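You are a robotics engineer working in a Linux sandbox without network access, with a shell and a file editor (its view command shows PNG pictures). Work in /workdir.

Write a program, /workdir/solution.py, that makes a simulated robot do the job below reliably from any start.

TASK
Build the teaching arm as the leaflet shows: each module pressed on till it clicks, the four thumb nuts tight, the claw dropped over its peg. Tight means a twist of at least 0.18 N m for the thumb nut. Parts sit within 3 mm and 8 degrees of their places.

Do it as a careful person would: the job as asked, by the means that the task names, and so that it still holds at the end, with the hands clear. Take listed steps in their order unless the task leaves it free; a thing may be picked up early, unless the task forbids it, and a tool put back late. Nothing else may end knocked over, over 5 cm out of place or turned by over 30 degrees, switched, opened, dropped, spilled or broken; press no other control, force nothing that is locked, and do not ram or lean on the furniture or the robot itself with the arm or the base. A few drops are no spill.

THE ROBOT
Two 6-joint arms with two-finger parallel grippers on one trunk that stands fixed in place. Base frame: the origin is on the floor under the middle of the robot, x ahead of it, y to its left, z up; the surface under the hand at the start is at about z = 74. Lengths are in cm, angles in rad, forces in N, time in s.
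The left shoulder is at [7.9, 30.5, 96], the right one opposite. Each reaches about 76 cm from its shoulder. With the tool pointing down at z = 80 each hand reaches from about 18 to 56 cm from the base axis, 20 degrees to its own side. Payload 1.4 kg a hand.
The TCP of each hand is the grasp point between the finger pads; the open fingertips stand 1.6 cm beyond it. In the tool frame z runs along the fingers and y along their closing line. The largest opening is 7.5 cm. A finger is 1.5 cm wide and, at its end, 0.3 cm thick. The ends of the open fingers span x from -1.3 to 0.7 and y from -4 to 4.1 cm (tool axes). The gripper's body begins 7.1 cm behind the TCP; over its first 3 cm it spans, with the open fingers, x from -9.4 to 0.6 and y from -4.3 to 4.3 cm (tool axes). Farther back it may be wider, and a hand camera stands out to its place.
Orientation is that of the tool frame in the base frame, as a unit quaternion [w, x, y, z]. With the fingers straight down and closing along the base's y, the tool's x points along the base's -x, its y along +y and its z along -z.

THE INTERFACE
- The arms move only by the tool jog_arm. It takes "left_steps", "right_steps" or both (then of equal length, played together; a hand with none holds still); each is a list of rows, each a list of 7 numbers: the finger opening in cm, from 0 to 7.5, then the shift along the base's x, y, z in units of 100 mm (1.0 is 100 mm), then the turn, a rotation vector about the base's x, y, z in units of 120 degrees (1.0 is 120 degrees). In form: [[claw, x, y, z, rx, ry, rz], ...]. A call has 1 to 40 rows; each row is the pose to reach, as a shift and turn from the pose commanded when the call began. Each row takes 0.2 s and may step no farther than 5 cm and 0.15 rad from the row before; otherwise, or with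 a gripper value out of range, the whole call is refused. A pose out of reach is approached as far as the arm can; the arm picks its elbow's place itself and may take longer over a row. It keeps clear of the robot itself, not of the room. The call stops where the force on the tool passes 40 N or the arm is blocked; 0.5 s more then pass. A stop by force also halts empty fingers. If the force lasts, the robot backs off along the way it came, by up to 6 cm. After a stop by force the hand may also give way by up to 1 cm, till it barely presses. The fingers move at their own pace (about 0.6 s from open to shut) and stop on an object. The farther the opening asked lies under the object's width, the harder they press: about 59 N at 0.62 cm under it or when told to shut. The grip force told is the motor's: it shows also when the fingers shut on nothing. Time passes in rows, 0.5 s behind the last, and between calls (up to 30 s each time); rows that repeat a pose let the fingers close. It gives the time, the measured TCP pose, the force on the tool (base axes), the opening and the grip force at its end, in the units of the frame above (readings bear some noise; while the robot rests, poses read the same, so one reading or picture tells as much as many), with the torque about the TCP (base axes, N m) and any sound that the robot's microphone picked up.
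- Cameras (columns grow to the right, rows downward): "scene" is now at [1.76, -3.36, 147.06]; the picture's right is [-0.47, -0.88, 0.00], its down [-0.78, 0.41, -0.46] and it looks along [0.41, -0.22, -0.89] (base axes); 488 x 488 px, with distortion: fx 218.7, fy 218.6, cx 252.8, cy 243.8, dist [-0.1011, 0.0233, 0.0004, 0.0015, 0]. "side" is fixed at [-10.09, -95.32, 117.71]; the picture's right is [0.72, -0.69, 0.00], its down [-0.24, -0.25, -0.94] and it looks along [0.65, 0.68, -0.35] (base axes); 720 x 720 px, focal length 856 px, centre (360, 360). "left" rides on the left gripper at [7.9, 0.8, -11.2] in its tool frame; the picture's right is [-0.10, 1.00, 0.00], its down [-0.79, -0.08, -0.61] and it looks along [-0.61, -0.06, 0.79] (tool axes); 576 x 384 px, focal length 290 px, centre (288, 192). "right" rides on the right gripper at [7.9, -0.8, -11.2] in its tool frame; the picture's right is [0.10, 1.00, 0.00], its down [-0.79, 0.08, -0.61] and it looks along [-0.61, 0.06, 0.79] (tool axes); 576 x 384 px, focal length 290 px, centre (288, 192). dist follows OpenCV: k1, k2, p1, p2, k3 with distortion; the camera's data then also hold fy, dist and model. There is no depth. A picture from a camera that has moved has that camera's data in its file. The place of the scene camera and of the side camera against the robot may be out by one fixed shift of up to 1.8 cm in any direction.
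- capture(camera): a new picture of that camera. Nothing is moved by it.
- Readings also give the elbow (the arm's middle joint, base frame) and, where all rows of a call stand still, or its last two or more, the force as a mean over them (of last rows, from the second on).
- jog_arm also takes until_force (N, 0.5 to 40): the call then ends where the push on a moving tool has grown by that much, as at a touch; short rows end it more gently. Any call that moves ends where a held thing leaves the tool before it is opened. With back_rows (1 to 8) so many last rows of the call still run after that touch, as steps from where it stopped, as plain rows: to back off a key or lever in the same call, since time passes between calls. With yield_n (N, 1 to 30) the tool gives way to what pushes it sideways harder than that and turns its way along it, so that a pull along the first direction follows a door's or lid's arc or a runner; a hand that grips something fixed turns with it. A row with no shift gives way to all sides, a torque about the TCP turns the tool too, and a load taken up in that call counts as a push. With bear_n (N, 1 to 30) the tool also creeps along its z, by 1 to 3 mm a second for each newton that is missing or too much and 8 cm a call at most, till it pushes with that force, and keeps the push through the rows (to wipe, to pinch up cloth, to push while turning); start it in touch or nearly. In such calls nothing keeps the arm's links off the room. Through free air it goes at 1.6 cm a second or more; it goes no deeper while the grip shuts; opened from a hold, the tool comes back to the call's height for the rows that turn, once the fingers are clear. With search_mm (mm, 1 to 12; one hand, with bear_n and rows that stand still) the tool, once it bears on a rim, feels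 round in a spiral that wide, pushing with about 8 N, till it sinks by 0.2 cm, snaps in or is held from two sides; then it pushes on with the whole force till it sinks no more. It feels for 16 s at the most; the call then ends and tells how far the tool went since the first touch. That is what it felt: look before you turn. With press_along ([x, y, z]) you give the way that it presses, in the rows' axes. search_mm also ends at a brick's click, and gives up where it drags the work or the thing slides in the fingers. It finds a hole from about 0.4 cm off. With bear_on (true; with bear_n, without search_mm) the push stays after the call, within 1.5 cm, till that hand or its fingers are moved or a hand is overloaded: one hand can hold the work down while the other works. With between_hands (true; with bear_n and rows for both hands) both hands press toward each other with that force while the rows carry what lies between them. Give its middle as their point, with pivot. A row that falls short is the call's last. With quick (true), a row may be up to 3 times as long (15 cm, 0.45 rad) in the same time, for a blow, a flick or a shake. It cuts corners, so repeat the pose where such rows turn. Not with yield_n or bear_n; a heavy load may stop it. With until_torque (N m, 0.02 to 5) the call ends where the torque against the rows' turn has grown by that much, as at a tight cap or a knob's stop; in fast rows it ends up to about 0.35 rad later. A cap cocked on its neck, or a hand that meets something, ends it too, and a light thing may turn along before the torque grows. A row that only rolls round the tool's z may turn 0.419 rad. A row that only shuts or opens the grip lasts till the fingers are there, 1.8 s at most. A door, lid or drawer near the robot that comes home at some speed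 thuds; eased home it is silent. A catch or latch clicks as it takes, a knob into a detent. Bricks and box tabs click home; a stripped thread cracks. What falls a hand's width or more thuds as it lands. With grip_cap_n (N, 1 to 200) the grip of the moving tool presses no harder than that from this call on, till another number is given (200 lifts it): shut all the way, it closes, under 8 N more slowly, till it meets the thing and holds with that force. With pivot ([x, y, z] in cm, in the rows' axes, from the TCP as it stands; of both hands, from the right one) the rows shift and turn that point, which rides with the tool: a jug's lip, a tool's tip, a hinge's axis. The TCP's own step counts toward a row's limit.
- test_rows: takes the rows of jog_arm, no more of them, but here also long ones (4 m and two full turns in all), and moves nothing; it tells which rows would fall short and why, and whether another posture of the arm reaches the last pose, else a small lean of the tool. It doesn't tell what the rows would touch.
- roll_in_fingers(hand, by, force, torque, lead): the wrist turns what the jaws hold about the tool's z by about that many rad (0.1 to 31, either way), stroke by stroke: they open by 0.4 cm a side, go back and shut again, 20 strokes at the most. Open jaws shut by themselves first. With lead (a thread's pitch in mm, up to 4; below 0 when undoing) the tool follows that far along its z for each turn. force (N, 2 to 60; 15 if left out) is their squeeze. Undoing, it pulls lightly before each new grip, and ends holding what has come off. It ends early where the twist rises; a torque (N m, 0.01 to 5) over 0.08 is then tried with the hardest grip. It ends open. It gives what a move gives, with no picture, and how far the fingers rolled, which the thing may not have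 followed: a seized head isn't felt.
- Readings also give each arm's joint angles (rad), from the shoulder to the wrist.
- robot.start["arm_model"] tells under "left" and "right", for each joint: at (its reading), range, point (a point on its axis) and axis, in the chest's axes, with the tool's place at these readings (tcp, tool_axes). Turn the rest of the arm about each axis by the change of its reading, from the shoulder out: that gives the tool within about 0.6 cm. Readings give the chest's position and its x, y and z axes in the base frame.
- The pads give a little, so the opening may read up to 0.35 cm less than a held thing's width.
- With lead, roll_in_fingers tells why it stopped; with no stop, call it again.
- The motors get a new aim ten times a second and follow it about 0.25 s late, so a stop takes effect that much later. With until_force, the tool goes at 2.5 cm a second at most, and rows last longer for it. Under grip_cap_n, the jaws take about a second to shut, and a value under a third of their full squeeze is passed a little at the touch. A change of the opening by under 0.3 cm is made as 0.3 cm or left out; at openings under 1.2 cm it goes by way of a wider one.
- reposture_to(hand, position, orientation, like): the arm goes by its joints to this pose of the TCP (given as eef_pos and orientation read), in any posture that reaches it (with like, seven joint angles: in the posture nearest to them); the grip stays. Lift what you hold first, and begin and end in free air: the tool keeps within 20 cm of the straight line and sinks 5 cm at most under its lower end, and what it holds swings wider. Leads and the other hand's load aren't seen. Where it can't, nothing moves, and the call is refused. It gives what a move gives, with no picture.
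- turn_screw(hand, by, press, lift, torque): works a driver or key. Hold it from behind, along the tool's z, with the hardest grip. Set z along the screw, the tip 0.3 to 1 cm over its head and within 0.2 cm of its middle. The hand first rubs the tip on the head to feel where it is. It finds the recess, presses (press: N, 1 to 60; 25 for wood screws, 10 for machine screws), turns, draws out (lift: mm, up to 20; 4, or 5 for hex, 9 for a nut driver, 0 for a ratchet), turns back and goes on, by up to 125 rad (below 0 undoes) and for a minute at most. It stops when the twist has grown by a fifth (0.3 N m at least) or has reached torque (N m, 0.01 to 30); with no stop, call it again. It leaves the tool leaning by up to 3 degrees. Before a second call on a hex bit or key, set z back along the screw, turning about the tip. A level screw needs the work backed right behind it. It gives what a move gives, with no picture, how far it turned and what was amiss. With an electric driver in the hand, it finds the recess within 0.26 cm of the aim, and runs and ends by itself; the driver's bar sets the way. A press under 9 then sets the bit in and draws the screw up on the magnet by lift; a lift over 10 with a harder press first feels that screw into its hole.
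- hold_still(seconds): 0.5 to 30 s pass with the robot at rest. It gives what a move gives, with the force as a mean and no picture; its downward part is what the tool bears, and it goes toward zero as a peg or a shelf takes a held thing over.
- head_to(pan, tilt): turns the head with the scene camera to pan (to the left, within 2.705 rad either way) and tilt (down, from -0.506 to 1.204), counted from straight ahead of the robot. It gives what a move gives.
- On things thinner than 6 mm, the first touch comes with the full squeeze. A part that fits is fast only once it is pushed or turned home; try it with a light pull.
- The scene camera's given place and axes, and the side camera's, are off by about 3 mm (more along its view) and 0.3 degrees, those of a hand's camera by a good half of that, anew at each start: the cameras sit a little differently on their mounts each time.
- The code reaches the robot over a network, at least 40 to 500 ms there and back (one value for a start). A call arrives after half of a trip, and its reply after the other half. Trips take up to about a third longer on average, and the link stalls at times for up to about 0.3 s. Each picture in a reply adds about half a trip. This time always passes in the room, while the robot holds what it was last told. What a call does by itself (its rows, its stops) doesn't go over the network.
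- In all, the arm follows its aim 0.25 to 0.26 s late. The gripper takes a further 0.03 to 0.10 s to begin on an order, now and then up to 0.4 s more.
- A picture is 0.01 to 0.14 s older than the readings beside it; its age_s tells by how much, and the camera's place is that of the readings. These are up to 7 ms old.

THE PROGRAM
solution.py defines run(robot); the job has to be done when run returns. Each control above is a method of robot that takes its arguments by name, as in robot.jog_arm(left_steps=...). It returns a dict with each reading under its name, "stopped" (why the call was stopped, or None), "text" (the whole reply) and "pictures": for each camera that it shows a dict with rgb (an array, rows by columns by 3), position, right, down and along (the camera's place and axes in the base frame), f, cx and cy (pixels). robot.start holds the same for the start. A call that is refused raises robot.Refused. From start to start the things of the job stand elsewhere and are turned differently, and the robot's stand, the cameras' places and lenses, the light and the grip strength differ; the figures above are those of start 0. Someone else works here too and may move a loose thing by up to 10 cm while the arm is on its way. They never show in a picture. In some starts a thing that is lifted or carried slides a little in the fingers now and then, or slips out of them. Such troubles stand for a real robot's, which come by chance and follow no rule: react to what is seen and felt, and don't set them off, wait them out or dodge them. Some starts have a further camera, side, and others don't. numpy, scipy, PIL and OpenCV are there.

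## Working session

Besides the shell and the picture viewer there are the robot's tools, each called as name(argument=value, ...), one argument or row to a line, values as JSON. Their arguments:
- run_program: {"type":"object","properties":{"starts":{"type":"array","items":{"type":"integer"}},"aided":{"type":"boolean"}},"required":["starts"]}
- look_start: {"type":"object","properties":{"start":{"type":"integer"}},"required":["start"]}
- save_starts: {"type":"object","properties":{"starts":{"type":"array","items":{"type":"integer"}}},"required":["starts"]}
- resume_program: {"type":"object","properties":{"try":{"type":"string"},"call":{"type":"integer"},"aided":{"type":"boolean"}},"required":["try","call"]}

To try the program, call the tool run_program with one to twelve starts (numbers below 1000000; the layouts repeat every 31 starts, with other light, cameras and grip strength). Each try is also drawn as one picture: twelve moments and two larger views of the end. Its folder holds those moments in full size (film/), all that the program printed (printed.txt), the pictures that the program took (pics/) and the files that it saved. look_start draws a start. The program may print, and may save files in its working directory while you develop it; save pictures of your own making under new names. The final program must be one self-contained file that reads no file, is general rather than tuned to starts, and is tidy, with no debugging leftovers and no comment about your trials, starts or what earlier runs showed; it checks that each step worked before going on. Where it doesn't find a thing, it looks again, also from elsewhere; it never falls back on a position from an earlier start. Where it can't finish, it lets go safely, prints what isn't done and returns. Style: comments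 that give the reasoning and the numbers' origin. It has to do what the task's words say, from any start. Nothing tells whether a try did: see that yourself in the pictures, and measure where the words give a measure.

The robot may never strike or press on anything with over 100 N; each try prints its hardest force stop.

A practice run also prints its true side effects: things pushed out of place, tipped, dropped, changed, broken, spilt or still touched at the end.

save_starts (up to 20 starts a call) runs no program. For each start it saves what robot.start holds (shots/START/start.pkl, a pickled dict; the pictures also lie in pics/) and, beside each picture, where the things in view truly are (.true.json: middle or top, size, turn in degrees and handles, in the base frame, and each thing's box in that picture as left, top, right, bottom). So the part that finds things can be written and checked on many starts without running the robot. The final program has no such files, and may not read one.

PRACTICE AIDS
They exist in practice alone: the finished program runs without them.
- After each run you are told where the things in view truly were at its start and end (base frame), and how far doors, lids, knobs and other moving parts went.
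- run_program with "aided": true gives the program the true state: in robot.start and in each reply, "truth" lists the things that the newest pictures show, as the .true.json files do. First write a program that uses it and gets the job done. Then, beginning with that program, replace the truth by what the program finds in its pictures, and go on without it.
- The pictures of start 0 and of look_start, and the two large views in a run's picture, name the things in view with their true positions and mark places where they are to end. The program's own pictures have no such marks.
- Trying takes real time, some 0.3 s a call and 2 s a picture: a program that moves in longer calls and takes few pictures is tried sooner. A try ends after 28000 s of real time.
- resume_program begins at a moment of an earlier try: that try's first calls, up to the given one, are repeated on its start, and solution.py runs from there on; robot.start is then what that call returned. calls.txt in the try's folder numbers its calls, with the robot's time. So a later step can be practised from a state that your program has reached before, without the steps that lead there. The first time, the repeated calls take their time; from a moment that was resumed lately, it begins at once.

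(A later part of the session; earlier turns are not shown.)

```bash
cd /workdir/src; cat a_geometry.py d_belief.py
```

```text
import collections
import functools
import itertools
import re

import cv2
import numpy as np
from scipy.spatial import ConvexHull

DEG = np.pi / 180
UP = np.array([0., 0., 1.])
TABLE_Z = 74.0


# ---------------------------------------------------------------- geometry

def unit(v):
    return v / (np.linalg.norm(v, axis=-1, keepdims=True) + 1e-12)


def cross_matrix(v):
    return np.array([[0, -v[2], v[1]], [v[2], 0, -v[0]], [-v[1], v[0], 0]])


def turn(vector):
    return cv2.Rodrigues(np.array(vector, float))[0]


def turn_of(rotation):
    return cv2.Rodrigues(np.ascontiguousarray(rotation, float))[0].ravel()


def about(axis, angle):
    """Rotations about one coordinate axis, for an angle or an array of them."""
    i, j = (axis + 1) % 3, (axis + 2) % 3
    R = np.zeros(np.shape(angle) + (3, 3))
    R[..., axis, axis] = 1
    R[..., i, i] = R[..., j, j] = np.cos(angle)
    R[..., j, i] = np.sin(angle)
    R[..., i, j] = -np.sin(angle)
    return R


def pose(place=(0, 0, 0), R=None, yaw=0.):
    """A 4 x 4 pose; places and rotations may be stacked."""
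    R = about(2, yaw) if R is None else R
    T = np.zeros(np.broadcast_shapes(np.shape(place)[:-1], R.shape[:-2]) + (4, 4))
    T[..., :3, :3], T[..., :3, 3], T[..., 3, 3] = R, place, 1
    return T


def inv(T):
    return np.linalg.inv(T)


def move(T, points):
    return np.asarray(points, float) @ T[:3, :3].T + T[:3, 3]


def move_each(poses, points):
    return points @ poses[:, :3, :3].transpose(0, 2, 1) + poses[:, None, :3, 3]


def nudged(T, step):
    """T shifted by step[:3] and turned about its own origin by step[3:] (outer axes)."""
    return pose(T[:3, 3] + step[:3], turn(step[3:]) @ T[:3, :3])


def step_between(A, B):
    return np.r_[B[:3, 3] - A[:3, 3], turn_of(B[:3, :3] @ A[:3, :3].T)]


def raised(T, height):
    return pose(UP * height) @ T


def yaw_of(T):
    return np.arctan2(T[1, 0], T[0, 0])


def lean_of(T):
    return np.arccos(np.clip(T[2, 2], -1, 1))


# The six ways to lie on a table: upright, on one of four sides, upside down.
RESTS = np.array([about(axis, angle * DEG) for axis, angle in
                  ((0, 0), (0, 90), (0, -90), (1, 90), (1, -90), (0, 180))]).round()


def rest_of(T):
    """The number of the way to lie that a pose is nearest to."""
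    return int((RESTS[:, 2] @ T[2, :3]).argmax())


def nearest_rotation(M):
    U, _, V = np.linalg.svd(M)
    return U @ V


# ---------------------------------------------------------------- solids

(ANY, TABLE, BLACK, SLATE, GREY, WHITE, ORANGE, GOLD, GREEN, RED, BLUE, ALU, STEEL,
 MIRROR, FINGER) = range(15)
CUBE = np.array(list(itertools.product((-1., 1.), repeat=3)))
SIDES = (-1, 1)


def span(middle, length):
    return middle - length / 2, middle + length / 2


def box(colour, x, y, z, yaw=0.):
    """Each extent is a (from, to) pair, or a length that is centred on the origin."""
    ends = np.array([span(0, e) if np.isscalar(e) else e for e in (x, y, z)], float)
    return ends.mean(1), (ends[:, 1] - ends[:, 0]) / 2, about(2, yaw), False, colour


def rod(colour, diameter, x, y, z):
    """A cylinder along the axis whose extent is a (from, to) pair."""
    axis = [np.isscalar(e) for e in (x, y, z)].index(False)
    start, end = (x, y, z)[axis]
    half = np.array([diameter, diameter, abs(end - start)]) / 2
    middle = np.array([np.mean(e) for e in (x, y, z)])
    return middle, half, np.roll(np.eye(3), axis + 1, 0), True, colour


class Shape:
    """A union of coloured boxes and cylinders."""

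    def __init__(self, solids):
        self.solids = solids
        self.centre, self.half, self.axes, self.round, self.colour = map(np.array, zip(*solids))
        corners = CUBE * self.half[:, None] @ self.axes.transpose(0, 2, 1) + self.centre[:, None]
        self.low, self.high = corners.min((0, 1)), corners.max((0, 1))
        self.middle = (self.low + self.high) / 2
        self.radius = np.linalg.norm(self.high - self.low) / 2
        self._skin = None

    def placed(self, T):
        return [(move(T, c), h, T[:3, :3] @ R, *rest) for c, h, R, *rest in self.solids]

    def extent(self, direction):
        """How far the shape's box reaches back and forth along a direction."""
        reach = (self.middle + CUBE * (self.high - self.low) / 2) @ direction
        return reach.min(), reach.max()

    def on_table(self, T):
        """The pose under T in which the shape lies flat on the table."""
        rest = RESTS[rest_of(T)]
        return pose((*T[:2, 3], TABLE_Z - self.extent(rest[2])[0]),
                    about(2, yaw_of(T[:3, :3] @ rest.T)) @ rest)

    def overturned(self, T):
        """The pose T with top and bottom exchanged."""
        return T @ pose(self.middle, RESTS[5]) @ pose(-self.middle)

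    def distance(self, points):
        """Signed distance of the points from the surface."""
        local = (points - self.centre[:, None]) @ self.axes
        radial = np.linalg.norm(local[self.round, :, :2], axis=2)
        local[self.round, :, 0] = radial
        local[self.round, :, 1] = 0
        beyond = np.abs(local) - self.half[:, None]
        return (np.linalg.norm(np.maximum(beyond, 0), axis=2) + np.minimum(beyond.max(2), 0)).min(0)

    def cast(self, eye, rays):
        """Ray parameter, colour and normal at the first hit of each ray."""
        o = np.einsum('mji,mj->mi', self.axes, eye - self.centre)[:, :, None].astype('f4')
        d = (self.axes.transpose(0, 2, 1) @ rays.T).astype('f4') + 1e-9
        half = self.half[:, :, None].astype('f4')
        middle, width = -o / d, np.abs(half / d)
        near, far = middle - width, middle + width
        r = self.round
        if r.any():
            a = d[r, 0] ** 2 + d[r, 1] ** 2
            b = -(o[r, 0] * d[r, 0] + o[r, 1] * d[r, 1]) / a
            c = (half[r, 0] ** 2 - (o[r, 0] + b * d[r, 0]) ** 2 - (o[r, 1] + b * d[r, 1]) ** 2) / a
            root = np.sign(c) * np.sqrt(np.abs(c))
            near[r, 0] = near[r, 1] = b - root
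            far[r, 0] = far[r, 1] = b + root
        t = near.max(1)
        t[(t > far.min(1)) | (t < 0)] = np.inf
        solid, ray = t.argmin(0), np.arange(len(rays))
        t, face = t[solid, ray], near[solid, :, ray].argmax(1)
        normal = np.zeros((len(rays), 3))
        normal[ray, face] = -np.sign(d[solid, face, ray])
        wall = r[solid] & (face < 2) & np.isfinite(t)
        s = solid[wall]
        normal[wall, :2] = unit(o[s, :2, 0] + t[wall, None] * d[s, :2, ray[wall]])
        return t, self.colour[solid], np.einsum('nij,nj->ni', self.axes[solid], normal)

    def outline(self, eye, spacing):
        """Points and directions along the edges and rims that face the eye."""
        points, directions = [], []
        for centre, half, axes, is_round, _ in self.solids:
            e = axes.T @ (eye - centre)
            found, lines = [], []
            if is_round:
                count = max(8, int(2 * np.pi * half[0] / spacing))
                ring = about(2, np.arange(count) * 2 * np.pi / count)
                for end in SIDES:
                    seen = (end * e[2] > half[2]) | (ring[:, :, 0] @ e > half[0])
                    if half[2] > .03 or end * e[2] > 0:
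                        found.append((ring[seen, :, 0] + end * UP, ring[seen, :, 1]))
                off_axis = np.hypot(e[0], e[1])
                if off_axis > 1.05 * half[0]:
                    for side in SIDES:
                        angle = np.arctan2(e[1], e[0]) + side * np.arccos(half[0] / off_axis)
                        lines.append((2, about(2, angle)[:, 0]))
            else:
                for axis, a, b in itertools.product(range(3), SIDES, SIDES):
                    i, j = (axis + 1) % 3, (axis + 2) % 3
                    doubled = (half[i] < .03 and a * e[i] < 0) or (half[j] < .03 and b * e[j] < 0)
                    if (a * e[i] > half[i] or b * e[j] > half[j]) and not doubled:
                        lines.append((axis, np.roll([0., a, b], axis)))
            for axis, through in lines:
                count = int(2 * half[axis] / spacing + .5)
                along = np.tile(np.eye(3)[axis], (count, 1))
                found.append((through + along * (2 * np.arange(count)[:, None] + 1 - count)
                              / max(count, 1), along))
            for spots, along in found:
                points.append(centre + spots * half @ axes.T)
                directions.append(along @ axes.T)
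        return np.vstack(points), np.vstack(directions)

    def skin(self):
        """Points on the outer surface: places, normals, colours and the area of each."""
        if self._skin is None:
            spacing = .16 * self.radius ** .85
            patches = []
            for centre, half, axes, is_round, colour in self.solids:
                ticks = [np.linspace(-1, 1, n) * (h - .08) if n > 1 else np.zeros(1)
                         for h, n in zip(half, (2 * half / spacing + 1).astype(int))]
                faces = []
                for axis, side in itertools.product([2] if is_round else range(3), SIDES):
                    grid = [[side * half[i]] if i == axis else ticks[i] for i in range(3)]
                    spots = np.array(list(itertools.product(*grid)))
                    area = 4 * half.prod() / half[axis] / len(spots)
                    if is_round:
                        spots = spots[np.hypot(spots[:, 0], spots[:, 1]) < half[0]]
                    faces.append((spots, side * np.eye(3)[axis], area))
                count = max(6, 3 * len(ticks[0])) if is_round else 0
                for out in about(2, np.arange(count) * 2 * np.pi / max(count, 1))[:, :, 0]:
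                    faces.append((out * half[0] + np.outer(ticks[2], UP), out,
                                  4 * np.pi * half[0] * half[2] / count / len(ticks[2])))
                for spots, normal, area in faces:
                    patches += [(centre + axes @ s, axes @ normal, colour, area) for s in spots]
            places, normals, colours, areas = map(np.array, zip(*patches))
            outer = self.distance(places + .05 * normals) > .03
            self._skin = places[outer], normals[outer], colours[outer], areas[outer]
        return self._skin


class Wedge:
    """A stretch of a finger: the convex hull of two rectangular sections."""

    def __init__(self, first, second):
        self.ends = np.array([first, second], float)
        corners = self.ends.reshape(-1, 3)
        self.planes = np.unique(ConvexHull(corners).equations.round(6), axis=0)
        self.middle = corners.mean(0)
        self.radius = np.linalg.norm(corners - self.middle, axis=1).max()

    def cast(self, eye, rays):
        slope = rays @ self.planes[:, :3].T + 1e-12
        t = -(self.planes[:, :3] @ eye + self.planes[:, 3]) / slope
        near = np.where(slope < 0, t, -np.inf)
        face, far = near.argmax(1), np.where(slope > 0, t, np.inf).min(1)
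        t = near.max(1)
        t[(t > far) | (t < 0)] = np.inf
        return t, np.full(len(rays), FINGER), self.planes[face, :3]


def cast(items, rays, table):
    """Depth, colour, normal and item index that each ray meets (all in camera axes)."""
    depth = (table[:3, 2] @ table[:3, 3]) / (rays @ table[:3, 2] + 1e-12)
    depth[depth < 0] = np.inf
    colour = np.where(depth < 200, TABLE, ANY)
    normal = np.tile(table[:3, 2], (len(rays), 1))
    item = np.full(len(rays), -1)
    heading = unit(rays)
    for k, (shape, T) in enumerate(items):
        middle = move(T, shape.middle)
        along = heading @ middle
        near = (middle @ middle - along ** 2 < shape.radius ** 2) & (along > -shape.radius)
        if near.any():
            i = np.flatnonzero(near)
            t, c, n = shape.cast(-T[:3, 3] @ T[:3, :3], rays[i] @ T[:3, :3])
            hit = np.isfinite(t) & (t < depth[i] + 1e-3)
            i = i[hit]
            depth[i], colour[i], normal[i], item[i] = t[hit], c[hit], n[hit] @ T[:3, :3].T, k
    return depth, colour, normal, item


# ---------------------------------------------------------------- what is where

class Filter:
    """One Kalman filter over both arms' reading errors and the poses of all things."""

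    def __init__(self):
        self.cov = np.zeros((0, 0))
        self.members = []

    def enrol(self, member, spread):
        old = len(self.cov)
        self.cov = np.pad(self.cov, (0, len(spread)))
        member.index = np.arange(old, len(self.cov))
        self.members.append(member)
        self.loosen(member, spread)

    def loosen(self, member, spread, axes=None):
        """Adds uncertainty, along the member's own axes if these are given."""
        noise = np.diag(np.square(spread))
        if axes is not None:
            both = np.kron(np.eye(2), axes)
            noise = both @ noise @ both.T
        self.cov[np.ix_(member.index, member.index)] += noise

    def fade(self, member, keep, spread):
        """Keeps this share of what was known about the member; the rest becomes fresh doubt."""
        self.cov[member.index] *= keep
        self.cov[:, member.index] *= keep
        self.loosen(member, np.sqrt(1 - keep ** 2) * np.asarray(spread))

    def shift(self, step):
        for member in self.members:
            member.shift(step[member.index])

    def observe(self, slopes, residual, spread):
        innovation = slopes @ self.cov @ slopes.T + np.diag(np.square(spread))
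        gain = np.linalg.solve(innovation, slopes @ self.cov).T
        self.shift(gain @ residual)
        self.settle(gain @ slopes @ self.cov)

    def settle(self, drop):
        self.cov -= drop
        self.cov = (self.cov + self.cov.T) / 2

    def spread(self, slopes):                                                     #DEV
        return np.sqrt(np.maximum(((slopes @ self.cov) * slopes).sum(1), 0))      #DEV
                                                                                  #DEV
    def save(self):
        return self.cov.copy(), [dict(vars(member)) for member in self.members]

    def restore(self, saved):
        """Takes back a guess that the picture did not bear out."""
        self.cov = saved[0].copy()
        for member, state in zip(self.members, saved[1]):
            vars(member).update(state)


class Frame:
    """An uncertain pose within a parent frame (None: the robot's base frame)."""

    def __init__(self, kalman, parent, local, spread):
        self.kalman, self.parent, self.local = kalman, parent, local
        kalman.enrol(self, spread)

    def shift(self, step):
        self.local = nudged(self.local, step)

    @property
    def pose(self):
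        return self.parent.pose @ self.local if self.parent else self.local

    def locate(self):
        """The pose in the base frame and its slopes with respect to the filter's state."""
        T, slopes = (self.parent.locate() if self.parent
                     else (np.eye(4), np.zeros((6, len(self.kalman.cov)))))
        R = T[:3, :3]
        slopes[:3] -= cross_matrix(R @ self.local[:3, 3]) @ slopes[3:]
        slopes[:3, self.index[:3]] += R
        slopes[3:, self.index[3:]] += R
        return T @ self.local, slopes

    def within(self, other):
        """As locate, but in the axes of another frame."""
        return relative(other.locate(), self.locate()) if other else self.locate()

    def attach(self, parent):
        """Rides with a new parent from now on, without moving."""
        self.local, slopes = self.within(parent)
        self.parent = parent
        cov = self.kalman.cov
        cov[self.index] = slopes @ cov
        cov[:, self.index] = cov @ slopes.T

    def insist(self, other, wanted, spread):
        """Feeds in that the pose within the other frame is the wanted one."""
        T, slopes = self.within(other)
        self.kalman.observe(slopes, step_between(T, wanted), spread)


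def relative(outer, inner):
    (A, slopes_a), (B, slopes_b) = outer, inner
    slopes = slopes_b - slopes_a
    slopes[:3] += cross_matrix(B[:3, 3] - A[:3, 3]) @ slopes_a[3:]
    R = A[:3, :3].T
    return inv(A) @ B, np.vstack([R @ slopes[:3], R @ slopes[3:]])


def spread6(across, up, lean, yaw):
    return np.array([across, across, up, lean * DEG, lean * DEG, yaw * DEG])


class Thing(Frame):
    def __init__(self, kalman, name):
        super().__init__(kalman, None, np.eye(4), np.zeros(6))
        self.name, self.kind = name, name.rstrip(' 1234')
        self.shape = SHAPES[self.kind]
        self.found = self.fitted = False
        self.support = 0.

    def chain(self):
        """This thing, the one that it stands on, and so on down."""
        return [self] + (self.parent.chain() if isinstance(self.parent, Thing) else [])

    @property
    def known(self):
        return all(thing.found for thing in self.chain())

    def rest_on(self, parent, local, spread):
        self.parent, self.local, self.found = parent, local, True
        self.kalman.fade(self, 0, spread)


def fit_edges(kalman, view, camera, things, others, ceiling=14.):
    """Pulls the filter's state until the edges of the things lie on those in the picture.

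    Returns the step made, the fall in covariance that goes with it, and each thing's edges.
    others() gives what else may hide them, as (shape, pose in the base frame).
    """
    total, drop = np.zeros(len(kalman.cov)), np.zeros_like(kalman.cov)
    edges = {}
    while True:
        eye = camera.locate()
        to_camera = inv(eye[0])
        placed = [relative(eye, thing.locate()) for thing in things]
        items = [(thing.shape, T) for thing, (T, _) in zip(things, placed)]
        items += [(shape, to_camera @ T) for shape, T in others()]
        table = to_camera @ pose(UP * TABLE_Z)
        edges, slopes, reaches = {}, [], []
        for k, (thing, (T, slope)) in enumerate(zip(things, placed)):
            doubt = np.sqrt(np.maximum(((slope @ (kalman.cov - drop)) * slope).sum(1), 0))
            play = doubt[:3].max() + .5 * thing.shape.radius * doubt[3:].max()
            distance = max(np.linalg.norm(move(T, thing.shape.middle)), 8)
            reach = np.ceil(np.clip(2.5 + 2.5 * play * view.focal / distance, 3, ceiling))
            found = Edges(view, items, k, table, reach)
            if found.count:
                edges[thing] = found
                slopes.append(slope)
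                reaches.append(reach)
        if not edges:
            return total, drop, edges
        slopes = np.vstack(slopes)
        spread = kalman.cov @ slopes.T
        prior = slopes @ spread
        for share in np.geomspace(.6, .25, 5):
            to_camera = inv(camera.pose)
            info, pull = np.zeros_like(prior), np.zeros(len(prior))
            for k, ((thing, found), reach) in enumerate(zip(edges.items(), reaches)):
                T = to_camera @ thing.pose
                blur = share * reach
                residual, weight, slope = found.system(T, blur)
                weighted = slope.T * weight / (1.3 * blur) ** 2
                # Blur and bevels bias all edges of a thing alike, which caps what they can tell.
                distance = np.linalg.norm(T[:3, 3])
                ray = T[:3, 3] / distance
                floor = np.diag([(.25 * distance / view.focal) ** 2] * 3
                                + [(distance / view.focal * .3 / thing.shape.radius) ** 2] * 3)
                floor[:3, :3] += np.outer(ray, ray) * (
                    .2 * distance ** 2 / view.focal / thing.shape.radius) ** 2
                damping = np.linalg.inv(np.eye(6) + weighted @ slope @ floor)
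                rows = slice(6 * k, 6 * k + 6)
                info[rows, rows] = damping @ weighted @ slope
                pull[rows] = damping @ weighted @ residual
            gain = spread @ np.linalg.inv(np.eye(len(prior)) + info @ prior)
            step = gain @ (pull + info @ (slopes @ total))
            kalman.shift(step - total)
            total = step
        drop = gain @ info @ spread.T
        if max(reaches) <= 4:
            break
        ceiling = max(4., np.ceil(max(reaches) / 2))
    to_camera = inv(camera.pose)
    for thing, found in edges.items():
        found.system(to_camera @ thing.pose, 1.)
    return total, drop, edges
```

```bash
cd /workdir/src; cat e_arm.py; cat ../dev/m_flip.py ../dev/m_full.py ../dev/t_ex.py ../dev/t_218.py ../dev/tools.py
```

```text
# ---------------------------------------------------------------- the arms

JOINTS = [0, 1, 3, 4, 5, 6]                 # the third of the seven readings is a dummy
DOWN = np.diag([-1., 1., -1.])              # the tool pointing down, closing along y
WIDEST = 7.5
ROW_UNITS = np.array([10.] * 3 + [120 * DEG] * 3)

# A finger's sections along the tool's z: (z, x from, x to, thickness), from the hand pictures.
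FINGER_SECTIONS = [(1.65, -.8, .25, .28), (-1., -2.8, .5, .72), (-5., -5.6, .4, 2.55),
                   (-7.1, -7.5, .4, 2.7)]


def finger_section(side, z, x0, x1, thickness):
    return [(x, side * y, z) for x in (x0, x1) for y in (0, thickness)]


FINGERS = {side: [Wedge(finger_section(side, *a), finger_section(side, *b))
                  for a, b in zip(FINGER_SECTIONS, FINGER_SECTIONS[1:])] for side in SIDES}
PALM = Shape([box(FINGER, (-9.4, .6), 13., (-9., -6.))])


def tool_axes(heading, tilt):
    """Fingers down, then swung by tilt about their closing line toward the heading."""
    return about(2, heading) @ about(1, -np.asarray(tilt, float)) @ DOWN


class Setback(Exception):
    """A step went wrong in a way that a fresh attempt may mend; blame: by the way it was tried."""

    def __init__(self, reason, blame=True):
        super().__init__(reason)
        self.blame = blame


class Stopped(Setback):
    """The robot ended a move early."""


class Arm:
    """Kinematics and reading errors of one arm, and the moves that it makes.

    Joint angles are kept in one convention for both arms: swing, shoulder, elbow, wrist pitch,
    wrist yaw and roll, the last two being zero with the tool in the arm's plane.
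    """

    # The readings' errors: six joint offsets, the sag of four joints under weight, and a shift.
    ERROR_SPREAD = [.035] * 6 + [.035] * 4 + [.5] * 3
    # What that model leaves over, and the joint travel (rad) after which it is a new draw.
    SLACK, SLACK_TRAVEL = np.array([.07] * 3 + [.25 * DEG] * 3), .6
    # Friction makes each joint stop about this far short of its command.
    STICTION = np.array([.1, .17, .17, .5, .33, .33]) * DEG
    # N m per rad between a joint's command and the link that it drives.
    STIFFNESS = np.array([300., 300., 300., 20., 20., 20.])
    # This near to straight, the elbow may turn only so far a row: if it goes faster, the hand is
    # up to 3 cm from where it reads for a second or two.
    STRETCHED, STRETCHED_STEP = .48, 1.6 * DEG

    def __init__(self, robot, side, kalman):
        self.robot, self.side, self.kalman = robot, side, kalman
        model = robot.start['arm_model'][side]
        chest = np.array(robot.start['chest position'])
        points, axes = np.array(model['point'])[JOINTS] + chest, np.array(model['axis'])[JOINTS]
        tool = pose(chest + model['tcp'], nearest_rotation(np.array(model['tool_axes']).T))
        outward = unit((points[1] - points[0]) * [1, 1, 0])
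        self.signs = np.sign([axes[0, 2], 1, 1, 1, -axes[4] @ outward, axes[5] @ tool[:3, 2]])
        self.zero = np.array([0, 0, 0, 0, np.pi / 2, 0])
        limits = self.signs * (np.array(model['range'])[JOINTS].T - self.zero)
        self.limits = np.sort(limits, 0)
        q = self.signs * (np.array(model['at'])[JOINTS] - self.zero)
        # Links as complex numbers (up + i outward), each for a joint angle of zero.
        wrist = points[4] + axes[4] * ((points[5] - points[4]) @ axes[4])
        chain = np.vstack([points[:4], wrist])
        self.links = (np.diff(chain @ UP + 1j * chain @ outward)
                      * np.exp(-1j * np.r_[0, np.cumsum(q[1:4])]))
        self.foot, self.grip_offset = points[0], (tool[:3, 3] - wrist) @ tool[:3, :3]

        self.q, self.aim = q, q
        self.opening = self.gap = WIDEST
        self.errors = np.zeros(len(self.ERROR_SPREAD))
        kalman.enrol(self, self.ERROR_SPREAD)
        self.tool = Frame(kalman, self, np.eye(4), self.SLACK)
        self.table_tint = np.zeros(3, 'f4')
        view = View(robot.start['pictures'][side], self.table_tint)
        self.reported_mount = inv(tool) @ view.reported
        self.camera = Frame(kalman, self.tool, self.reported_mount, [.15] * 3 + [.3 * DEG] * 3)
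        self.held, self.clicks = None, 0
        self.drag, self.offset = np.zeros(6), np.zeros(6)

    # ---- kinematics

    def skeleton(self, q):
        """Tool poses, and the places of foot, shoulder, elbow, wrist and wrist centre."""
        q = np.asarray(q)
        pitch = np.concatenate([0 * q[..., :1], np.cumsum(q[..., 1:4], -1)], -1)
        plane = np.cumsum(self.links * np.exp(1j * pitch), -1)
        plane = np.concatenate([0 * plane[..., :1], plane], -1)[..., None]
        swing = about(2, q[..., 0])
        joints = self.foot + plane.real * UP + plane.imag * swing[..., None, :, 0]
        R = (swing @ about(1, pitch[..., 3] - np.pi) @ about(0, -q[..., 4])
             @ about(2, -q[..., 5]) @ DOWN)
        return pose(joints[..., 4, :] + R @ self.grip_offset, R), joints

    def forward(self, q):
        return self.skeleton(q)[0]

    def inverse(self, T):
        """Elbow-up joint angles for poses as the motors read them; NaN where out of reach."""
        wrist = T[..., :3, 3] - T[..., :3, :3] @ self.grip_offset - self.foot
        swing = np.arctan2(wrist[..., 1], wrist[..., 0])
        M = about(2, -swing) @ T[..., :3, :3] @ DOWN
        pitch = np.arctan2(M[..., 0, 2], M[..., 2, 2]) + np.pi
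        yaw = np.arcsin(np.clip(M[..., 1, 2], -1, 1))
        roll = -np.arctan2(M[..., 1, 0], M[..., 1, 1])
        column, upper, fore, hand = self.links
        reach = (wrist[..., 2] + 1j * np.hypot(wrist[..., 0], wrist[..., 1])
                 - column - hand * np.exp(1j * pitch))
        cosine = (abs(reach) ** 2 - abs(upper) ** 2 - abs(fore) ** 2) / (2 * abs(upper * fore))
        elbow = np.arccos(np.where(abs(cosine) < 1, cosine, np.nan)) - np.angle(fore / upper)
        shoulder = np.angle(reach) - np.angle(upper + fore * np.exp(1j * elbow))
        return np.stack([swing, shoulder, elbow, pitch - shoulder - elbow, yaw, roll], -1)

    def room(self, q):
        """The least angle by which joints may still turn; the elbow ends just short of straight."""
        room = np.minimum(q - self.limits[0], self.limits[1] - q).min(-1)
        return np.nan_to_num(np.minimum(room, .5 * (self.crook(q) - .06)), nan=-1.)

    def crook(self, q):
        """How far the elbow is from straight."""
        return q[..., 2] + np.angle(self.links[2] / self.links[1])

    def jacobian(self, q):
        T, joints = self.skeleton(q)
        swing = about(2, q[0])
        yaw_axis = -(swing @ about(1, q[1:4].sum() - np.pi))[:, 0]
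        axes = np.array([UP, swing[:, 1], swing[:, 1], swing[:, 1], yaw_axis, T[:3, 2]])
        return np.vstack([np.cross(axes, T[:3, 3] - joints[[0, 1, 2, 3, 4, 4]]).T, axes.T])

    def sag(self, q):
        """The pattern of the weight's torque on the shoulder, elbow and two wrist joints."""
        T, joints = self.skeleton(q)
        hand = T[..., :3, :] @ [-4.4, 0, -14., 1]
        places = np.concatenate([joints, hand[..., None, :]], -2) @ about(2, q[..., 0])
        _, shoulder, elbow, wrist, _, hand = np.moveaxis(places[..., 0], -1, 0)
        sideways = (places[..., 5, 1] - places[..., 4, 1]) * -np.cos(q[..., 1:4].sum(-1))
        return np.stack([hand + elbow + .7 * wrist - 2.7 * shoulder,
                         hand + .7 * wrist - 1.7 * elbow, hand - wrist, sideways], -1) / 50

    def bent(self, q):
        bent = q + self.errors[:6]
        bent[..., 1:5] += self.sag(q) * self.errors[6:10]
        return bent

    def true_pose(self, q):
        return pose(self.errors[10:]) @ self.forward(self.bent(np.asarray(q)))

    def joints_for(self, T):
        """The readings at which the tool truly has this pose."""
        bent = self.inverse(pose(-self.errors[10:]) @ T @ inv(self.tool.local))
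        q = bent
        for _ in range(3):
            q = q + bent - self.bent(q)
        return q

    # ---- the filter's side

    @property
    def pose(self):
        return self.true_pose(self.q)

    def locate(self):
        slopes = np.zeros((6, len(self.kalman.cov)))
        J = self.jacobian(self.bent(self.q))
        slopes[:, self.index] = np.c_[J, J[:, 1:5] * self.sag(self.q), np.eye(6)[:, :3]]
        return self.pose, slopes

    def shift(self, step):
        self.errors = self.errors + step

    def unsettle(self, keep):
        self.kalman.fade(self.tool, keep, self.SLACK)
        self.tool.local = nudged(np.eye(4), keep * step_between(np.eye(4), self.tool.local))

    def arrive(self, T):
        """Takes in a new reading of the tool's pose."""
        q = self.inverse(T)
        if np.isfinite(q).all():
            self.unsettle(.9 * np.exp(-np.abs(q - self.q).sum() / self.SLACK_TRAVEL))
            self.q = q

    def read(self, reply):
        q = self.signs * (np.array(reply[self.side + '_joint angles'])[JOINTS] - self.zero)
        self.arrive(pose(reply[self.side + '_eef_pos'], self.forward(q)[:3, :3]))
        self.gap, self.squeeze = reply[self.side + '_finger_gap'], reply[self.side + '_finger_force']
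        self.force = np.array(reply[self.side + '_force'])
        self.torque = np.array(reply[self.side + '_ft_torque'])

    def listen(self, reply):
        heard = str(reply.get('heard'))
        self.clicks += 'snap' in heard or 'click' in heard
        if reply.get('heard') or reply.get('stopped'): log('   HEARD', heard, reply.get('stopped'))   #DEV
        return reply

    def capture(self):
        reply = self.listen(self.robot.capture(camera=self.side))
        view = View(reply['pictures'][self.side], self.table_tint)
        view.n = getattr(self.robot, 'n', 0)   #DEV
        self.recall(view)
        return view

    def recall(self, view):
        """Takes the arm to stand as it did for this picture."""
        self.arrive(view.reported @ inv(self.reported_mount))

    def hand_items(self):
        T = self.tool.pose
        return [(wedge, T @ pose((0, side * self.gap / 2, 0)))
                for side in SIDES for wedge in FINGERS[side]] + [(PALM, T)]

    # ---- moving

    def jog(self, path, openings=None, **manner):
        """Plays joint angles row by row; the rows count from the last command."""
        openings = np.broadcast_to(self.opening if openings is None else openings, len(path))
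        path = np.clip(path, self.limits[0] + .02, self.limits[1] - .02)
        stride = 13. if manner.get('quick') else 4.5
        rows = [(q, float(opening)) for a, b, opening in zip([self.aim, *path], path, openings)
                for q in self.between(a, b, stride)]
        start = self.forward(self.aim)
        steps = [[opening, *(step_between(start, self.forward(q)) / ROW_UNITS).tolist()]
                 for q, opening in rows[:40]]
        reply = self.listen(self.robot.jog_arm(**{self.side + '_steps': steps}, **manner))
        self.read(reply)
        # A row that falls short ends the call as a stop does, with the command at the reading.
        stop = reply['stopped'] or re.search('out of reach.*|$', reply['text'])[0]
        done = int(re.search(r'row (\d+)|$', stop)[1] or len(steps))
        self.aim, self.opening = rows[done - 1]
        if stop:
            self.aim, self.offset = self.q, np.zeros(6)
            # Opening a grip that is wound up counts as falling short, but only in angle.
            if 'short by 0.0 cm' not in stop:
                raise Stopped(stop)
        if rows[done:]:
            self.jog(*zip(*rows[done:]), **manner)

    def between(self, start, end, stride):
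        """Joint angles from start (left out) to end, the tool making at most this stride."""
        poses = self.forward(np.linspace(start, end, 5))
        steps = np.array([step_between(a, b) for a, b in zip(poses, poses[1:])])
        count = 4 * max(np.linalg.norm(steps[:, :3], axis=1).max() / stride,
                        np.linalg.norm(steps[:, 3:], axis=1).max() / (.032 * stride))
        if min(self.crook(start), self.crook(end)) < self.STRETCHED:
            count = max(count, abs(end[2] - start[2]) / self.STRETCHED_STEP)
        return list(np.linspace(start, end, max(1, int(np.ceil(count))) + 1)[1:])

    def line(self, waypoints, stride, start=None):
        """Tool poses along straight lines through the waypoints."""
        poses = [self.tool.pose if start is None else start]
        for T in waypoints:
            origin, step = poses[-1], step_between(poses[-1], T)
            count = int(max(np.linalg.norm(step[:3]) / stride, np.linalg.norm(step[3:]) / .09)) + 1
            poses += [nudged(origin, step * (k + 1) / count) for k in range(count)]
        return poses[1:]

    def rows_for(self, poses, friction=1.):
        """Commands that lead the tool through the poses, allowing for each joint's friction."""
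        path = self.joints_for(np.array(poses))
        if not np.isfinite(path).all():
            raise Setback('the arm cannot reach that far')
        rows, most = [], friction * self.STICTION
        for before, q in zip(np.vstack([self.q, path]), path):
            self.drag = np.clip(self.drag + 4 * (q - before), -most, most)
            rows.append(q + self.drag + self.offset)
        return rows

    def give(self, force, point):
        """How far beyond its place each joint is to be sent to push with this force at a point.

        The wrist is far softer than the arm, so a command that merely lies below a tilted tool
        would push along the fingers and shove the work aside.
        """
        lever = point - self.tool.pose[:3, 3]
        return self.jacobian(self.q).T @ np.r_[force, np.cross(lever, force)] / 100 / self.STIFFNESS

    def steer(self, *waypoints, stride=1., free=True, friction=1.):
        """Straight moves; where they end free of any touch, they show what commands are off by."""
        rows = self.rows_for(self.line(waypoints, stride), friction)
        self.jog(rows + rows[-1:])
        if free:
            self.offset = self.aim - self.q - self.drag
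@guarded
def run(robot):
    job=Job(robot); world=job.world; job.survey()
    for part in PARTS[:9]:
        if not job.fit(part): return
        job.done.append(part)
    Job.tighten=lambda self,part: log('##### threaded',part.name)
    for part in PARTS[9:12]:
        thing=world[part.name]; job.failures=0
        dump(job, f'j{ROBOT.n}_{part.name[:3] + part.name[-1]}.pkl')
        try:
            _,spot,plan=plan_stopover(world,part,thing.pose,world['base'].pose@part.seat,job.whim)
            job.relay(part,spot,plan)
            thing.local=thing.shape.overturned(thing.local)
            for _ in range(2):
                r=plan_righting(world,part,thing.pose,job.whim); log('##### flipping',part.name,rest_of(thing.pose),r and rest_of(r[0]))
                job.relay(part,*r)
        except Exception as e:
            log('##### SETBACK',e,'|',' '.join(f'{f.name}:{f.lineno}' for f in traceback.extract_tb(e.__traceback__)))
            job.free_hands()
        log('##### fit',part.name,job.fit(part))
    job.done=PARTS; job.finish()
@guarded
def run(robot):
    Job(robot).run()
from tools import *
# replays a run offline from a snapshot, as long as the calls agree in kind
class Replay:
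    class Refused(Exception): pass
    def __init__(s,run,n): s.start,s.L=calls(run); s.n=n; s.clock=0
    def __getattr__(s,name):
        if name.startswith('__'): raise AttributeError(name)
        def call(**kw):
            c=s.L[s.n]
            if c[1]!=name: raise SystemExit(f'diverged at {s.n+1}: {name} vs {c[1]}')
            s.n+=1; r=dict(c[3]); s.clock=r.get('clock',s.clock)
            if r.get('pictures'): k,p=pic(c); r['pictures']={k:p}
            return r
        return call
import lib
path=glob.glob(f'/workdir/runs/{sys.argv[1]}/j*{sys.argv[2]}.pkl')[0]; n=int(os.path.basename(path)[1:].split('_')[0])
r=Replay(sys.argv[1],n); job=undump(path,r)
for t in job.world.things.values(): t.__dict__.setdefault('fitted',False)
lib.log=lambda *a:(print(f'[{r.n}]',*a) if a[0]!='look' and r.n>=int(sys.argv[3]) else None); lib.snap=lambda *a:None; lib.dump=lambda *a:None; lib.ROBOT=r
job.build()
import sys; sys.argv=['x','035_start218','rado','150']
src=open('t_ex.py').read().replace('job.build()','')
exec(src)
def snap(world,arm,view,supports):
    if r.n in (76,84,158,162,166,168):
        print(r.n,'base',world['base'].pose[:3,3],round(yaw_of(world['base'].pose)/DEG,1),{t.name:round(float(x),2) for t,x in supports.items()}, 'err',arm.errors[:6]/DEG, arm.errors[10:])
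    if r.n==162:
        k=2; im=cv2.resize(view.rgb.astype('u1'),None,fx=k,fy=k,interpolation=cv2.INTER_CUBIC); Ci=inv(arm.camera.pose)
        for t in world.known():
            if t.name in('leaflet','stand'): continue
            e=Edges(view,[(t.shape,Ci@t.pose)],0,Ci@pose(UP*TABLE_Z),3)
            if e.count:
                for p in (view.project(move(Ci@t.pose,e.points))+.5)*k-.5:
                    if abs(p).max()<5000: cv2.circle(im,tuple(np.round(p*8).astype(int)),9,(255,255,0),-1,cv2.LINE_AA,3)
        cv2.imwrite('/workdir/v/a.png',im[::-1,::-1,::-1])
    if r.n>=169: raise SystemExit
lib.snap=snap; lib.PARTS[3].depth=.64; lib.PARTS[3].clicks=False
_j=lib.Arm.jog
def jog(s,path,*a,**k):
    if r.n==160: print(np.round(s.true_pose(np.array(path))[:,:3,3],1).T)
    return _j(s,path,*a,**k)
lib.Arm.jog=jog
job.build()
import sys,pickle,json,time,glob,os; sys.path.insert(0,'/workdir/dev')
os.environ.setdefault('OPENBLAS_NUM_THREADS','1')
from lib import *
from vw import sheet,up
np.set_printoptions(precision=2,suppress=True,linewidth=200)
NAMES={'arm base':'base','battery pack':'battery','spacer':'spacer','deck plate':'deck','claw':'claw','control board':'board','radio module':'radio','base servo':'servo','thumb nut':'nut','turret disc':'disc','large joint servo':'shoulder'}
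def calls(run):
    f=open(f'/workdir/runs/{run}/calls.pkl','rb'); st=pickle.load(f); L=[]
    while True:
        try: L.append(pickle.load(f))
        except (EOFError,pickle.UnpicklingError): return st,L
def pic(c):
    (k,p),=c[3]['pictures'].items(); p=dict(p); p['rgb']=cv2.imdecode(p['rgb'],1); return k,p
def truth(start):
    o=[]
    for t in json.load(open(f'/workdir/shots/{start%31}/pics/000_left.true.json'))['things']:
        n=NAMES[t['name']]; T=pose((*t['centre'][:2],t['foot_top_z'][0]),yaw=np.radians(t['yaw'])); T=T@pose(-SHAPES[n].middle*[1,1,0]) if n=='claw' else T
        o.append((n,T))
    return o
def draw(view,cam,edges,k=2,box=None,extra=(),flip=False):
    im=cv2.resize(view.rgb.astype('u1'),None,fx=k,fy=k,interpolation=cv2.INTER_CUBIC); Ci=inv(cam)
    def dots(uv,cols):
        for p,c in zip((uv+.5)*k-.5,cols):
            if abs(p).max()<5000: cv2.circle(im,tuple(np.round(p*8).astype(int)),8,c,-1,cv2.LINE_AA,3)
    for t,e in edges.items(): dots(view.project(move(Ci@t.pose,e.points)),[(0,255,0) if h>.5 else (255,0,0) for h in e.hit])
    for sh,T in extra:
        T=Ci@T; P=move(T,sh.outline(-T[:3,3]@T[:3,:3],.25)[0]); P=P[P[:,2]>2]; dots(view.project(P),[(255,255,0)]*len(P))
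    if box: im=im[box[1]*k:box[3]*k,box[0]*k:box[2]*k]
    return im[::-1,::-1].copy() if flip else im
```

```bash
cd /workdir/runs; grep -c "examined" 03[0-6]_*/log.txt | grep -v ":0"; grep -h "examined" 03[3-6]_*/log.txt | cut -c1-120; cat ../dev/rec.py; sed -n 225,435p ../src/g_plan.py
```

```text
030_start171/log.txt:1
030_start172/log.txt:3
031_start1991/log.txt:1
031_start2001/log.txt:1
031_start2125/log.txt:1
032_start2032/log.txt:1
033_start204/log.txt:1
033_start205/log.txt:1
033_start210/log.txt:3
033_start211/log.txt:1
033_start214/log.txt:3
034_start3002/log.txt:3
034_start3008/log.txt:1
035_start228/log.txt:2
035_start230/log.txt:2
035_start243/log.txt:1
036_start254/log.txt:1
036_start259/log.txt:5
036_start265/log.txt:5
036_start268/log.txt:1
036_start271/log.txt:4
[211 403s]    examined nut 1 [47.35 22.99 73.98] 0.0
[238 374s]    examined nut 1 [42.66 21.79 75.21] 3.6
[159 287s]    examined spacer 2 [60.73 32.71 74.47] 89.4
[173 323s]    examined spacer 2 [63.05 29.81 74.77] 90.6
[181 363s]    examined spacer 2 [62.95 29.75 74.71] 91.5
[801 1363s]    examined forearm [ 63.73 -10.44  74.01] 0.2
[688 1376s]    examined head [ 81.99 -41.27  75.34] 87.2
[704 1406s]    examined head [ 80.47 -41.18  75.27] 87.1
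[717 1432s]    examined head [65.38 35.98 74.03] 0.0
[535 1221s]    examined nut 3 [37.24 20.52 75.26] 89.7
[549 1263s]    examined nut 3 [37.19 20.8  75.2 ] 89.8
[557 1309s]    examined nut 3 [37.2  20.79 75.19] 89.4
[142 328s]    examined servo [ 22.1  -75.02  76.17] 90.8
[277 567s]    examined nut 2 [42.43  6.46 74.9 ] 0.6
[294 611s]    examined nut 2 [42.43  6.41 74.88] 0.9
[269 428s]    examined nut 1 [34.44 31.34 75.11] 2.7
[582 1013s]    examined nut 4 [37.96 46.16 74.79] 0.5
[73 115s]    examined servo [47.57 11.34 74.93] 90.6
[55 95s]    examined battery [ 48.01 -18.85  74.  ] 0.1
[87 227s]    examined head [ 69.54 -39.55  76.39] 177.7
[261 579s]    examined nut 1 [44.42  0.67 75.05] 10.7
[632 1374s]    examined shoulder [ 49.88 -48.98  75.43] 89.7
[651 1430s]    examined shoulder [ 44.62 -53.18  74.04] 0.2
[919 2144s]    examined head [ 69.79 -39.59  74.03] 0.1
[579 1168s]    examined nut 4 [46.36 38.71 75.08] 7.5
[750 1512s]    examined upper [ 59.87 -40.45  75.5 ] 89.4
[787 1601s]    examined upper [ 41.   -19.81  74.24] 0.1
[797 1624s]    examined upper [ 40.99 -19.81  74.24] 0.1
[807 1647s]    examined upper [ 40.99 -19.79  74.23] 0.2
[47 90s]    examined battery [ 48.87 -32.66  74.02] 0.1
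[32 57s]    examined board [ 32.76 -29.51  74.03] 0.4
[209 352s]    examined nut 1 [49.29 20.18 74.78] 0.3
[386 657s]    examined nut 2 [49.24 25.12 75.46] 88.3
[409 713s]    examined nut 2 [39.94 -5.58 75.31] 91.0
import pickle, time, sys, traceback, io, os
class Recorder:
    """logs every call and reply (pictures by number)"""
    def __init__(s,robot,n=0):
        s.r=robot; s.start=robot.start; s.Refused=robot.Refused; s.n=n; s.f=open('calls.pkl','wb'); s.clock=robot.start.get('clock',0)
        pickle.dump(dict(robot.start),s.f); s.truth=robot.start.get('truth')
    def __getattr__(s,name):
        if name.startswith('__'): raise AttributeError(name)
        fn=getattr(s.r,name)
        def call(**kw):
            t=time.time(); r=fn(**kw); s.n+=1; s.clock=r.get('clock',s.clock); s.truth=r.get('truth',s.truth)
            d=dict(r)
            if 'pictures' in d: d['pictures']={k:{a:(b if a!='rgb' else cv2.imencode('.png',b,[cv2.IMWRITE_PNG_COMPRESSION,1])[1]) for a,b in v.items()} for k,v in d['pictures'].items()}
            pickle.dump((s.n,name,kw,d,time.time()-t),s.f); s.f.flush(); return r
        return call
class _P(pickle.Pickler):
    def persistent_id(s,o):
        if isinstance(o,type) and globals().get(o.__name__) is o: return ('cls',o.__name__)
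        if type(o).__name__ in('Recorder','Replay'): return ('robot',)
        if isinstance(o,Shape):
            for k,v in SHAPES.items():
                if v is o: return ('shape',k)
        if isinstance(o,Part): return ('part',o.name)
        if isinstance(o,(Edges,View,Evidence)): return ('none',)
def dump(o,path):
    with open(path,'wb') as f: _P(f).dump(o)
def undump(path,robot=None):
    class U(pickle.Unpickler):
        def persistent_load(s,p): return {'cls':lambda:globals()[p[1]],'robot':lambda:robot,'shape':lambda:SHAPES[p[1]],'part':lambda:[x for x in PARTS if x.name==p[1]][0],'none':lambda:None}[p[0]]()
    return U(open(path,'rb')).load()
ROBOT=None; _LOG=None
np.set_printoptions(precision=2,suppress=True,linewidth=220)
def log(*a):
    if a==("",): return
    global _LOG
    if ROBOT is None: return
    if _LOG is None: _LOG=open('log.txt','w')
    print(f'[{ROBOT.n} {ROBOT.clock:.0f}s]',*a,file=_LOG,flush=True)
def fmt(step): return '(%.2f %.2f %.2f|%.1f %.1f %.1f)'%(*step[:3],*(np.asarray(step[3:])/DEG))
def snap(world,arm,view,supports):
    if ROBOT is None: return
    log('look',' '.join(f'{t.name}:{x:.2f}' for t,x in supports.items()))
    """overlay picture for debugging"""
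    os.makedirs('ov',exist_ok=True); k=2
    im=cv2.resize(view.rgb.astype('u1'),None,fx=k,fy=k,interpolation=cv2.INTER_CUBIC); Ci=inv(arm.camera.pose)
    for t,e in world.edges.items():
        for p,h in zip((view.project(move(Ci@t.pose,e.points))+.5)*k-.5,e.hit):
            if abs(p).max()<5000: cv2.circle(im,tuple(np.round(p*8).astype(int)),7,(0,255,0) if h>.5 else (255,0,0),-1,cv2.LINE_AA,3)
    cv2.imwrite(f'ov/{getattr(view,"n",ROBOT.n)}.jpg',im[::-1,::-1,::-1],[cv2.IMWRITE_JPEG_QUALITY,85])
def guarded(fn):
    def run(robot):
        global ROBOT; ROBOT=Recorder(robot); t=time.time()
        try: fn(ROBOT)
        except BaseException as e:
            log(traceback.format_exc()); print('EXC',repr(e)[:100])
        log('real',round(time.time()-t),'cpu',round(time.process_time()))
    return run
    def standoff(self):
        """How far the tool has to draw back for its fingertips to be 2 cm clear of the part."""
        distances = np.arange(4.5, 12, .5)
        tips = move(self.pose, np.outer(1.65 - distances, UP))
        return distances[np.argmax(self.shape.distance(tips) > 2)]


def back(T, distance):
    """A tool's pose drawn back along its fingers."""
    return T @ pose(-UP * distance)


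@functools.cache
def grips_of(part, fitting):
    """The grips for fitting a part, or those for merely moving it, which may be rougher."""
    grips = []
    for hold, tilt in itertools.product(part.holds, [*range(-20, 51, 5), 53, 55, 56, 57]):
        round_hold = hold.closing is None
        rough = tilt > 50 and not (fitting or round_hold or part.kind == 'deck')
        grips += [Grip(SHAPES[part.kind], hold, heading * DEG, tilt * DEG, skew * DEG, beyond)
                  for heading in (range(0, 360, 15) if round_hold
                                  else (hold.closing + 90, hold.closing + 270))
                  for skew in (range(-36, 37, 9) if rough else [0])
                  for beyond in ((0, .2, .4) if skew else [0])]
    costs = np.array([grip.cost for grip in grips]) * (1 if fitting else .3)
    return grips, np.array([grip.pose for grip in grips]), costs


@functools.cache
def toppled_grips(part, rests):
    """The grips that serve both of two ways to lie: closing level, and tilted 55 degrees at most."""
    ups, grips = RESTS[list(rests), 2], []
    for hold, heading, tilt in itertools.product(part.holds, range(0, 360, 90), range(-180, 180, 5)):
        R = tool_axes(heading * DEG, tilt * DEG)
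        if ((hold.closing is None or (heading - hold.closing) % 180)
                and abs(ups @ R[:, 1]).max() < .1 and (ups @ R[:, 2]).max() < -.57):
            grips.append(Grip(SHAPES[part.kind], hold, heading * DEG, tilt * DEG, rests=rests))
    return (grips, np.array([grip.pose for grip in grips]).reshape(-1, 4, 4),
            .3 * np.array([grip.cost for grip in grips]))


def strain(arm, poses, rise):
    """How awkward it is to go straight up by rise from these tool poses; inf if impossible."""
    qs = np.array([arm.joints_for(raised(poses, height)) for height in (-.5, rise)])
    room = arm.room(qs).min(0)
    cost = (np.maximum(.3 - room, 0) * 6) ** 2 + .3 * np.nan_to_num(qs[0, ..., 4:] ** 2).sum(-1)
    return np.where(room > .05, cost, np.inf)


def hand_room(world, arm, thing, poses, grip, rise, spares):
    """The widest of these extra openings with which the hand has room, and how much it has."""
    poses = [*poses, *(back(poses[-1], d) for d in (1.5, 3, 5)),
             *(raised(poses[0], h) for h in (rise / 2, rise))]
    qs = arm.joints_for(np.array(poses))
    if not np.isfinite(qs).all():
        return None, -1
    for spare in spares:
        opening = min(grip.width + min(spare, grip.hold.spare), WIDEST)
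        free = clearance(world, arm, qs, opening, ignore=[thing],
                         floor=TABLE_Z - .3 * (grip.hold.floor == 0)).min()
        if free > .05:
            break
    return opening, free


def plan_move(world, part, source, target, fitting, whim):
    """The easiest arm and grip for taking a part from one pose to another: a Plan, or None.

    whim(n) gives random costs, so that a fresh attempt does not repeat a grip that failed.
    """
    thing, rests = world[part.name], (rest_of(source), rest_of(target))
    grips, poses, costs = toppled_grips(part, rests) if any(rests) else grips_of(part, fitting)
    rise = part.depth + 2 if fitting else 2.5
    ends = pose(yaw=np.array([0, FIRST_TURN] if fitting and part.kind == 'nut' else [0.]))
    # A part that is round all over may arrive turned any way.
    any_way = part.kind in ('nut', 'spacer') and not rests[1]
    spins = pose(yaw=np.arange(0, 360, 15 if any_way else 360) * DEG)
    options = []
    for arm in world.arms:
        cost = strain(arm, source @ poses, 3.5) + costs + whim(len(grips))
        able = np.flatnonzero(np.isfinite(cost))
        for spin in spins if len(able) else []:
            there = strain(arm, (target @ spin @ ends)[:, None] @ poses[able], rise).mean(0)
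            options += [(c, arm, grips[k], spin) for c, k in zip(cost[able] + there, able)
                        if np.isfinite(c)]
    best, checked = None, {}
    for cost, arm, grip, spin in sorted(options, key=lambda option: option[0])[:400]:
        if best and cost > best.cost:
            break
        if (arm, grip) not in checked:
            checked[arm, grip] = hand_room(world, arm, thing, [source @ grip.pose], grip, 3.5,
                                           (2.4, 1.6, 1.1))
        opening, free = checked[arm, grip]
        if free < 0:
            continue
        release, free_there = hand_room(world, arm, thing, target @ spin @ ends @ grip.pose, grip,
                                        rise, (1.4, .9))
        cost += .6 * (grip.width + grip.hold.spare - opening)
        cost += 3 * max(0, .2 - min(free, free_there))
        if free_there > 0 and (not best or cost < best.cost):
            best = Plan(cost, arm, grip, spin, opening, release)
    return best


def free_spots(world, thing, rest=0):
    """Poses of a thing that lies in this way on bare table, before and beside the base."""
    shape, y = thing.shape, world['base'].pose[1, 3]
    places = np.array([(x, y + dy, TABLE_Z) for x in range(33, 58, 4) for dy in range(-32, 33, 4)])
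    free = np.min([t.shape.distance(move(inv(t.pose), places + UP))
                   for t in world.known(but=[thing])], 0)
    places = places[free > shape.radius + 2] + UP * np.ptp(shape.extent(RESTS[rest][2])) / 2
    turns = about(2, np.arange(0, 360, 30) * DEG) @ RESTS[rest]
    return pose(places[:, None], turns).reshape(-1, 4, 4) @ pose(-shape.middle)


def rough_costs(world, grips, spots, end=None, rise=3.5):
    """For each spot the least cost of having a part there, and at the pose end in the same grip."""
    (_, poses, costs), least = grips, np.full(len(spots), np.inf)
    for arm in world.arms:
        cost = costs if end is None else costs + strain(arm, end @ poses, rise)
        best = [k for k in np.argsort(cost)[:14] if np.isfinite(cost[k])]
        if best and len(spots):
            through = strain(arm, spots[:, None] @ poses[best], 3.5) + cost[best]
            least = np.minimum(least, through.min(1))
    return least


def plan_stopover(world, part, source, target, whim):
    """A spot on the table by way of which a part reaches its seat with ease.

    The hand takes a new grip there, or the other hand takes over. Returns the cost of the second
    move, the spot and the plan of the first move, or None.
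    """
    spots = free_spots(world, world[part.name])
    total = (.5 * rough_costs(world, grips_of(part, False), spots, source) + whim(len(spots))
             + rough_costs(world, grips_of(part, True), spots, target, part.depth + 2))
    found = []
    for k in np.argsort(total)[:60:3]:
        first = np.isfinite(total[k]) and plan_move(world, part, source, spots[k], False, whim)
        second = first and plan_move(world, part, spots[k], target, True, whim)
        if second:
            found.append((second.cost + .2 * first.cost, spots[k], first))
        if len(found) == 3:
            break
    return min(found, key=lambda option: option[0], default=None)


def plan_righting(world, part, source, whim, may_turn=True):
    """The spot and plan for tipping a toppled part a quarter turn nearer to upright, or None.

    The hand comes tilted one way and leaves tilted the other. Where the part points the wrong way
    for that, the plan only lays it down turned round, on a spot from which it can go on.
    """
    rest = rest_of(source)
    for new in [*(range(1, 5) if rest == 5 else [0])] + may_turn * [rest]:
        spots = free_spots(world, world[part.name], new)
        total = rough_costs(world, toppled_grips(part, (rest, new)), spots, source)
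        if 0 < new < 5:
            total += rough_costs(world, toppled_grips(part, (new, 0)), spots)
        for k in np.argsort(total + whim(len(spots)))[:200:7]:
            plan = np.isfinite(total[k]) and plan_move(world, part, source, spots[k], False, whim)
            if plan and (not new or plan_righting(world, part, spots[k], whim, False)):
                return spots[k], plan
    return None


class Swing:
    """How a hand swings about a nut's axis: clockwise from the first heading to the last.

    Upright, the hand reaches only the near studs; the farther it is tilted, the wider the circle
    that the wrist has to go round.
    """

    HOLD = Hold(None, 0, 0, 2.5, .35, 0, 0)         # with the fingertips well above the deck

    def __init__(self, arm, tilt):
        self.arm, self.grip = arm, Grip(SHAPES['nut'], self.HOLD, 0, tilt)
        # The lagging joints cut that circle by about 2 mm at this many radians a row.
        self.stride = 18.5 * DEG * min(1, np.sqrt(.25 / np.sin(tilt)))
        self.first = self.last = 0.

    def at(self, place, heading):
        return pose(place, yaw=heading) @ self.grip.pose

    def lay_out(self, world, nut, place, opening, crook):
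        """Finds the widest range with room for the hand and the elbow crooked at least so far."""
        way = place - self.arm.foot
        headings = np.arctan2(way[1], way[0]) + np.arange(100, -101, -5) * DEG
        qs = self.arm.joints_for(self.at(place, headings))
        able = (self.arm.room(qs) > .08) & (self.arm.crook(qs) > crook)
        if able.sum() > 6:
            able[able] = clearance(world, self.arm, qs[able], opening, ignore=[nut]) > 0
        runs = [list(run) for ok, run in itertools.groupby(range(len(able)), able.item) if ok]
        self.first, self.last = headings[max(runs, key=len, default=[0])][[0, -1]]
        return self.first - self.last > 29 * DEG

    def seconds(self):
        """The time for six turns; each stroke takes 3.5 s more for the fingers and a picture."""
        sweep = self.first - self.last
        return 12 * np.pi / sweep * (.4 * sweep / self.stride + 3.5)


def plan_swing(world, nut, place, opening, last_arm):
    """The swing that runs a nut down soonest, with a bent elbow and little tilt if it can."""
    for crook in (Arm.STRETCHED + .05, .35, 0):
        swings = [Swing(arm, tilt * DEG) for arm in world.arms for tilt in range(5, 56, 5)]
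        swings = [swing for swing in swings if swing.lay_out(world, nut, place, opening, crook)]
        if swings:
            return min(swings, key=lambda swing: swing.seconds() + 130 * swing.grip.tilt ** 2
                       + 12 * (swing.arm is not last_arm))
    raise Setback('no hand has room to turn it')
```

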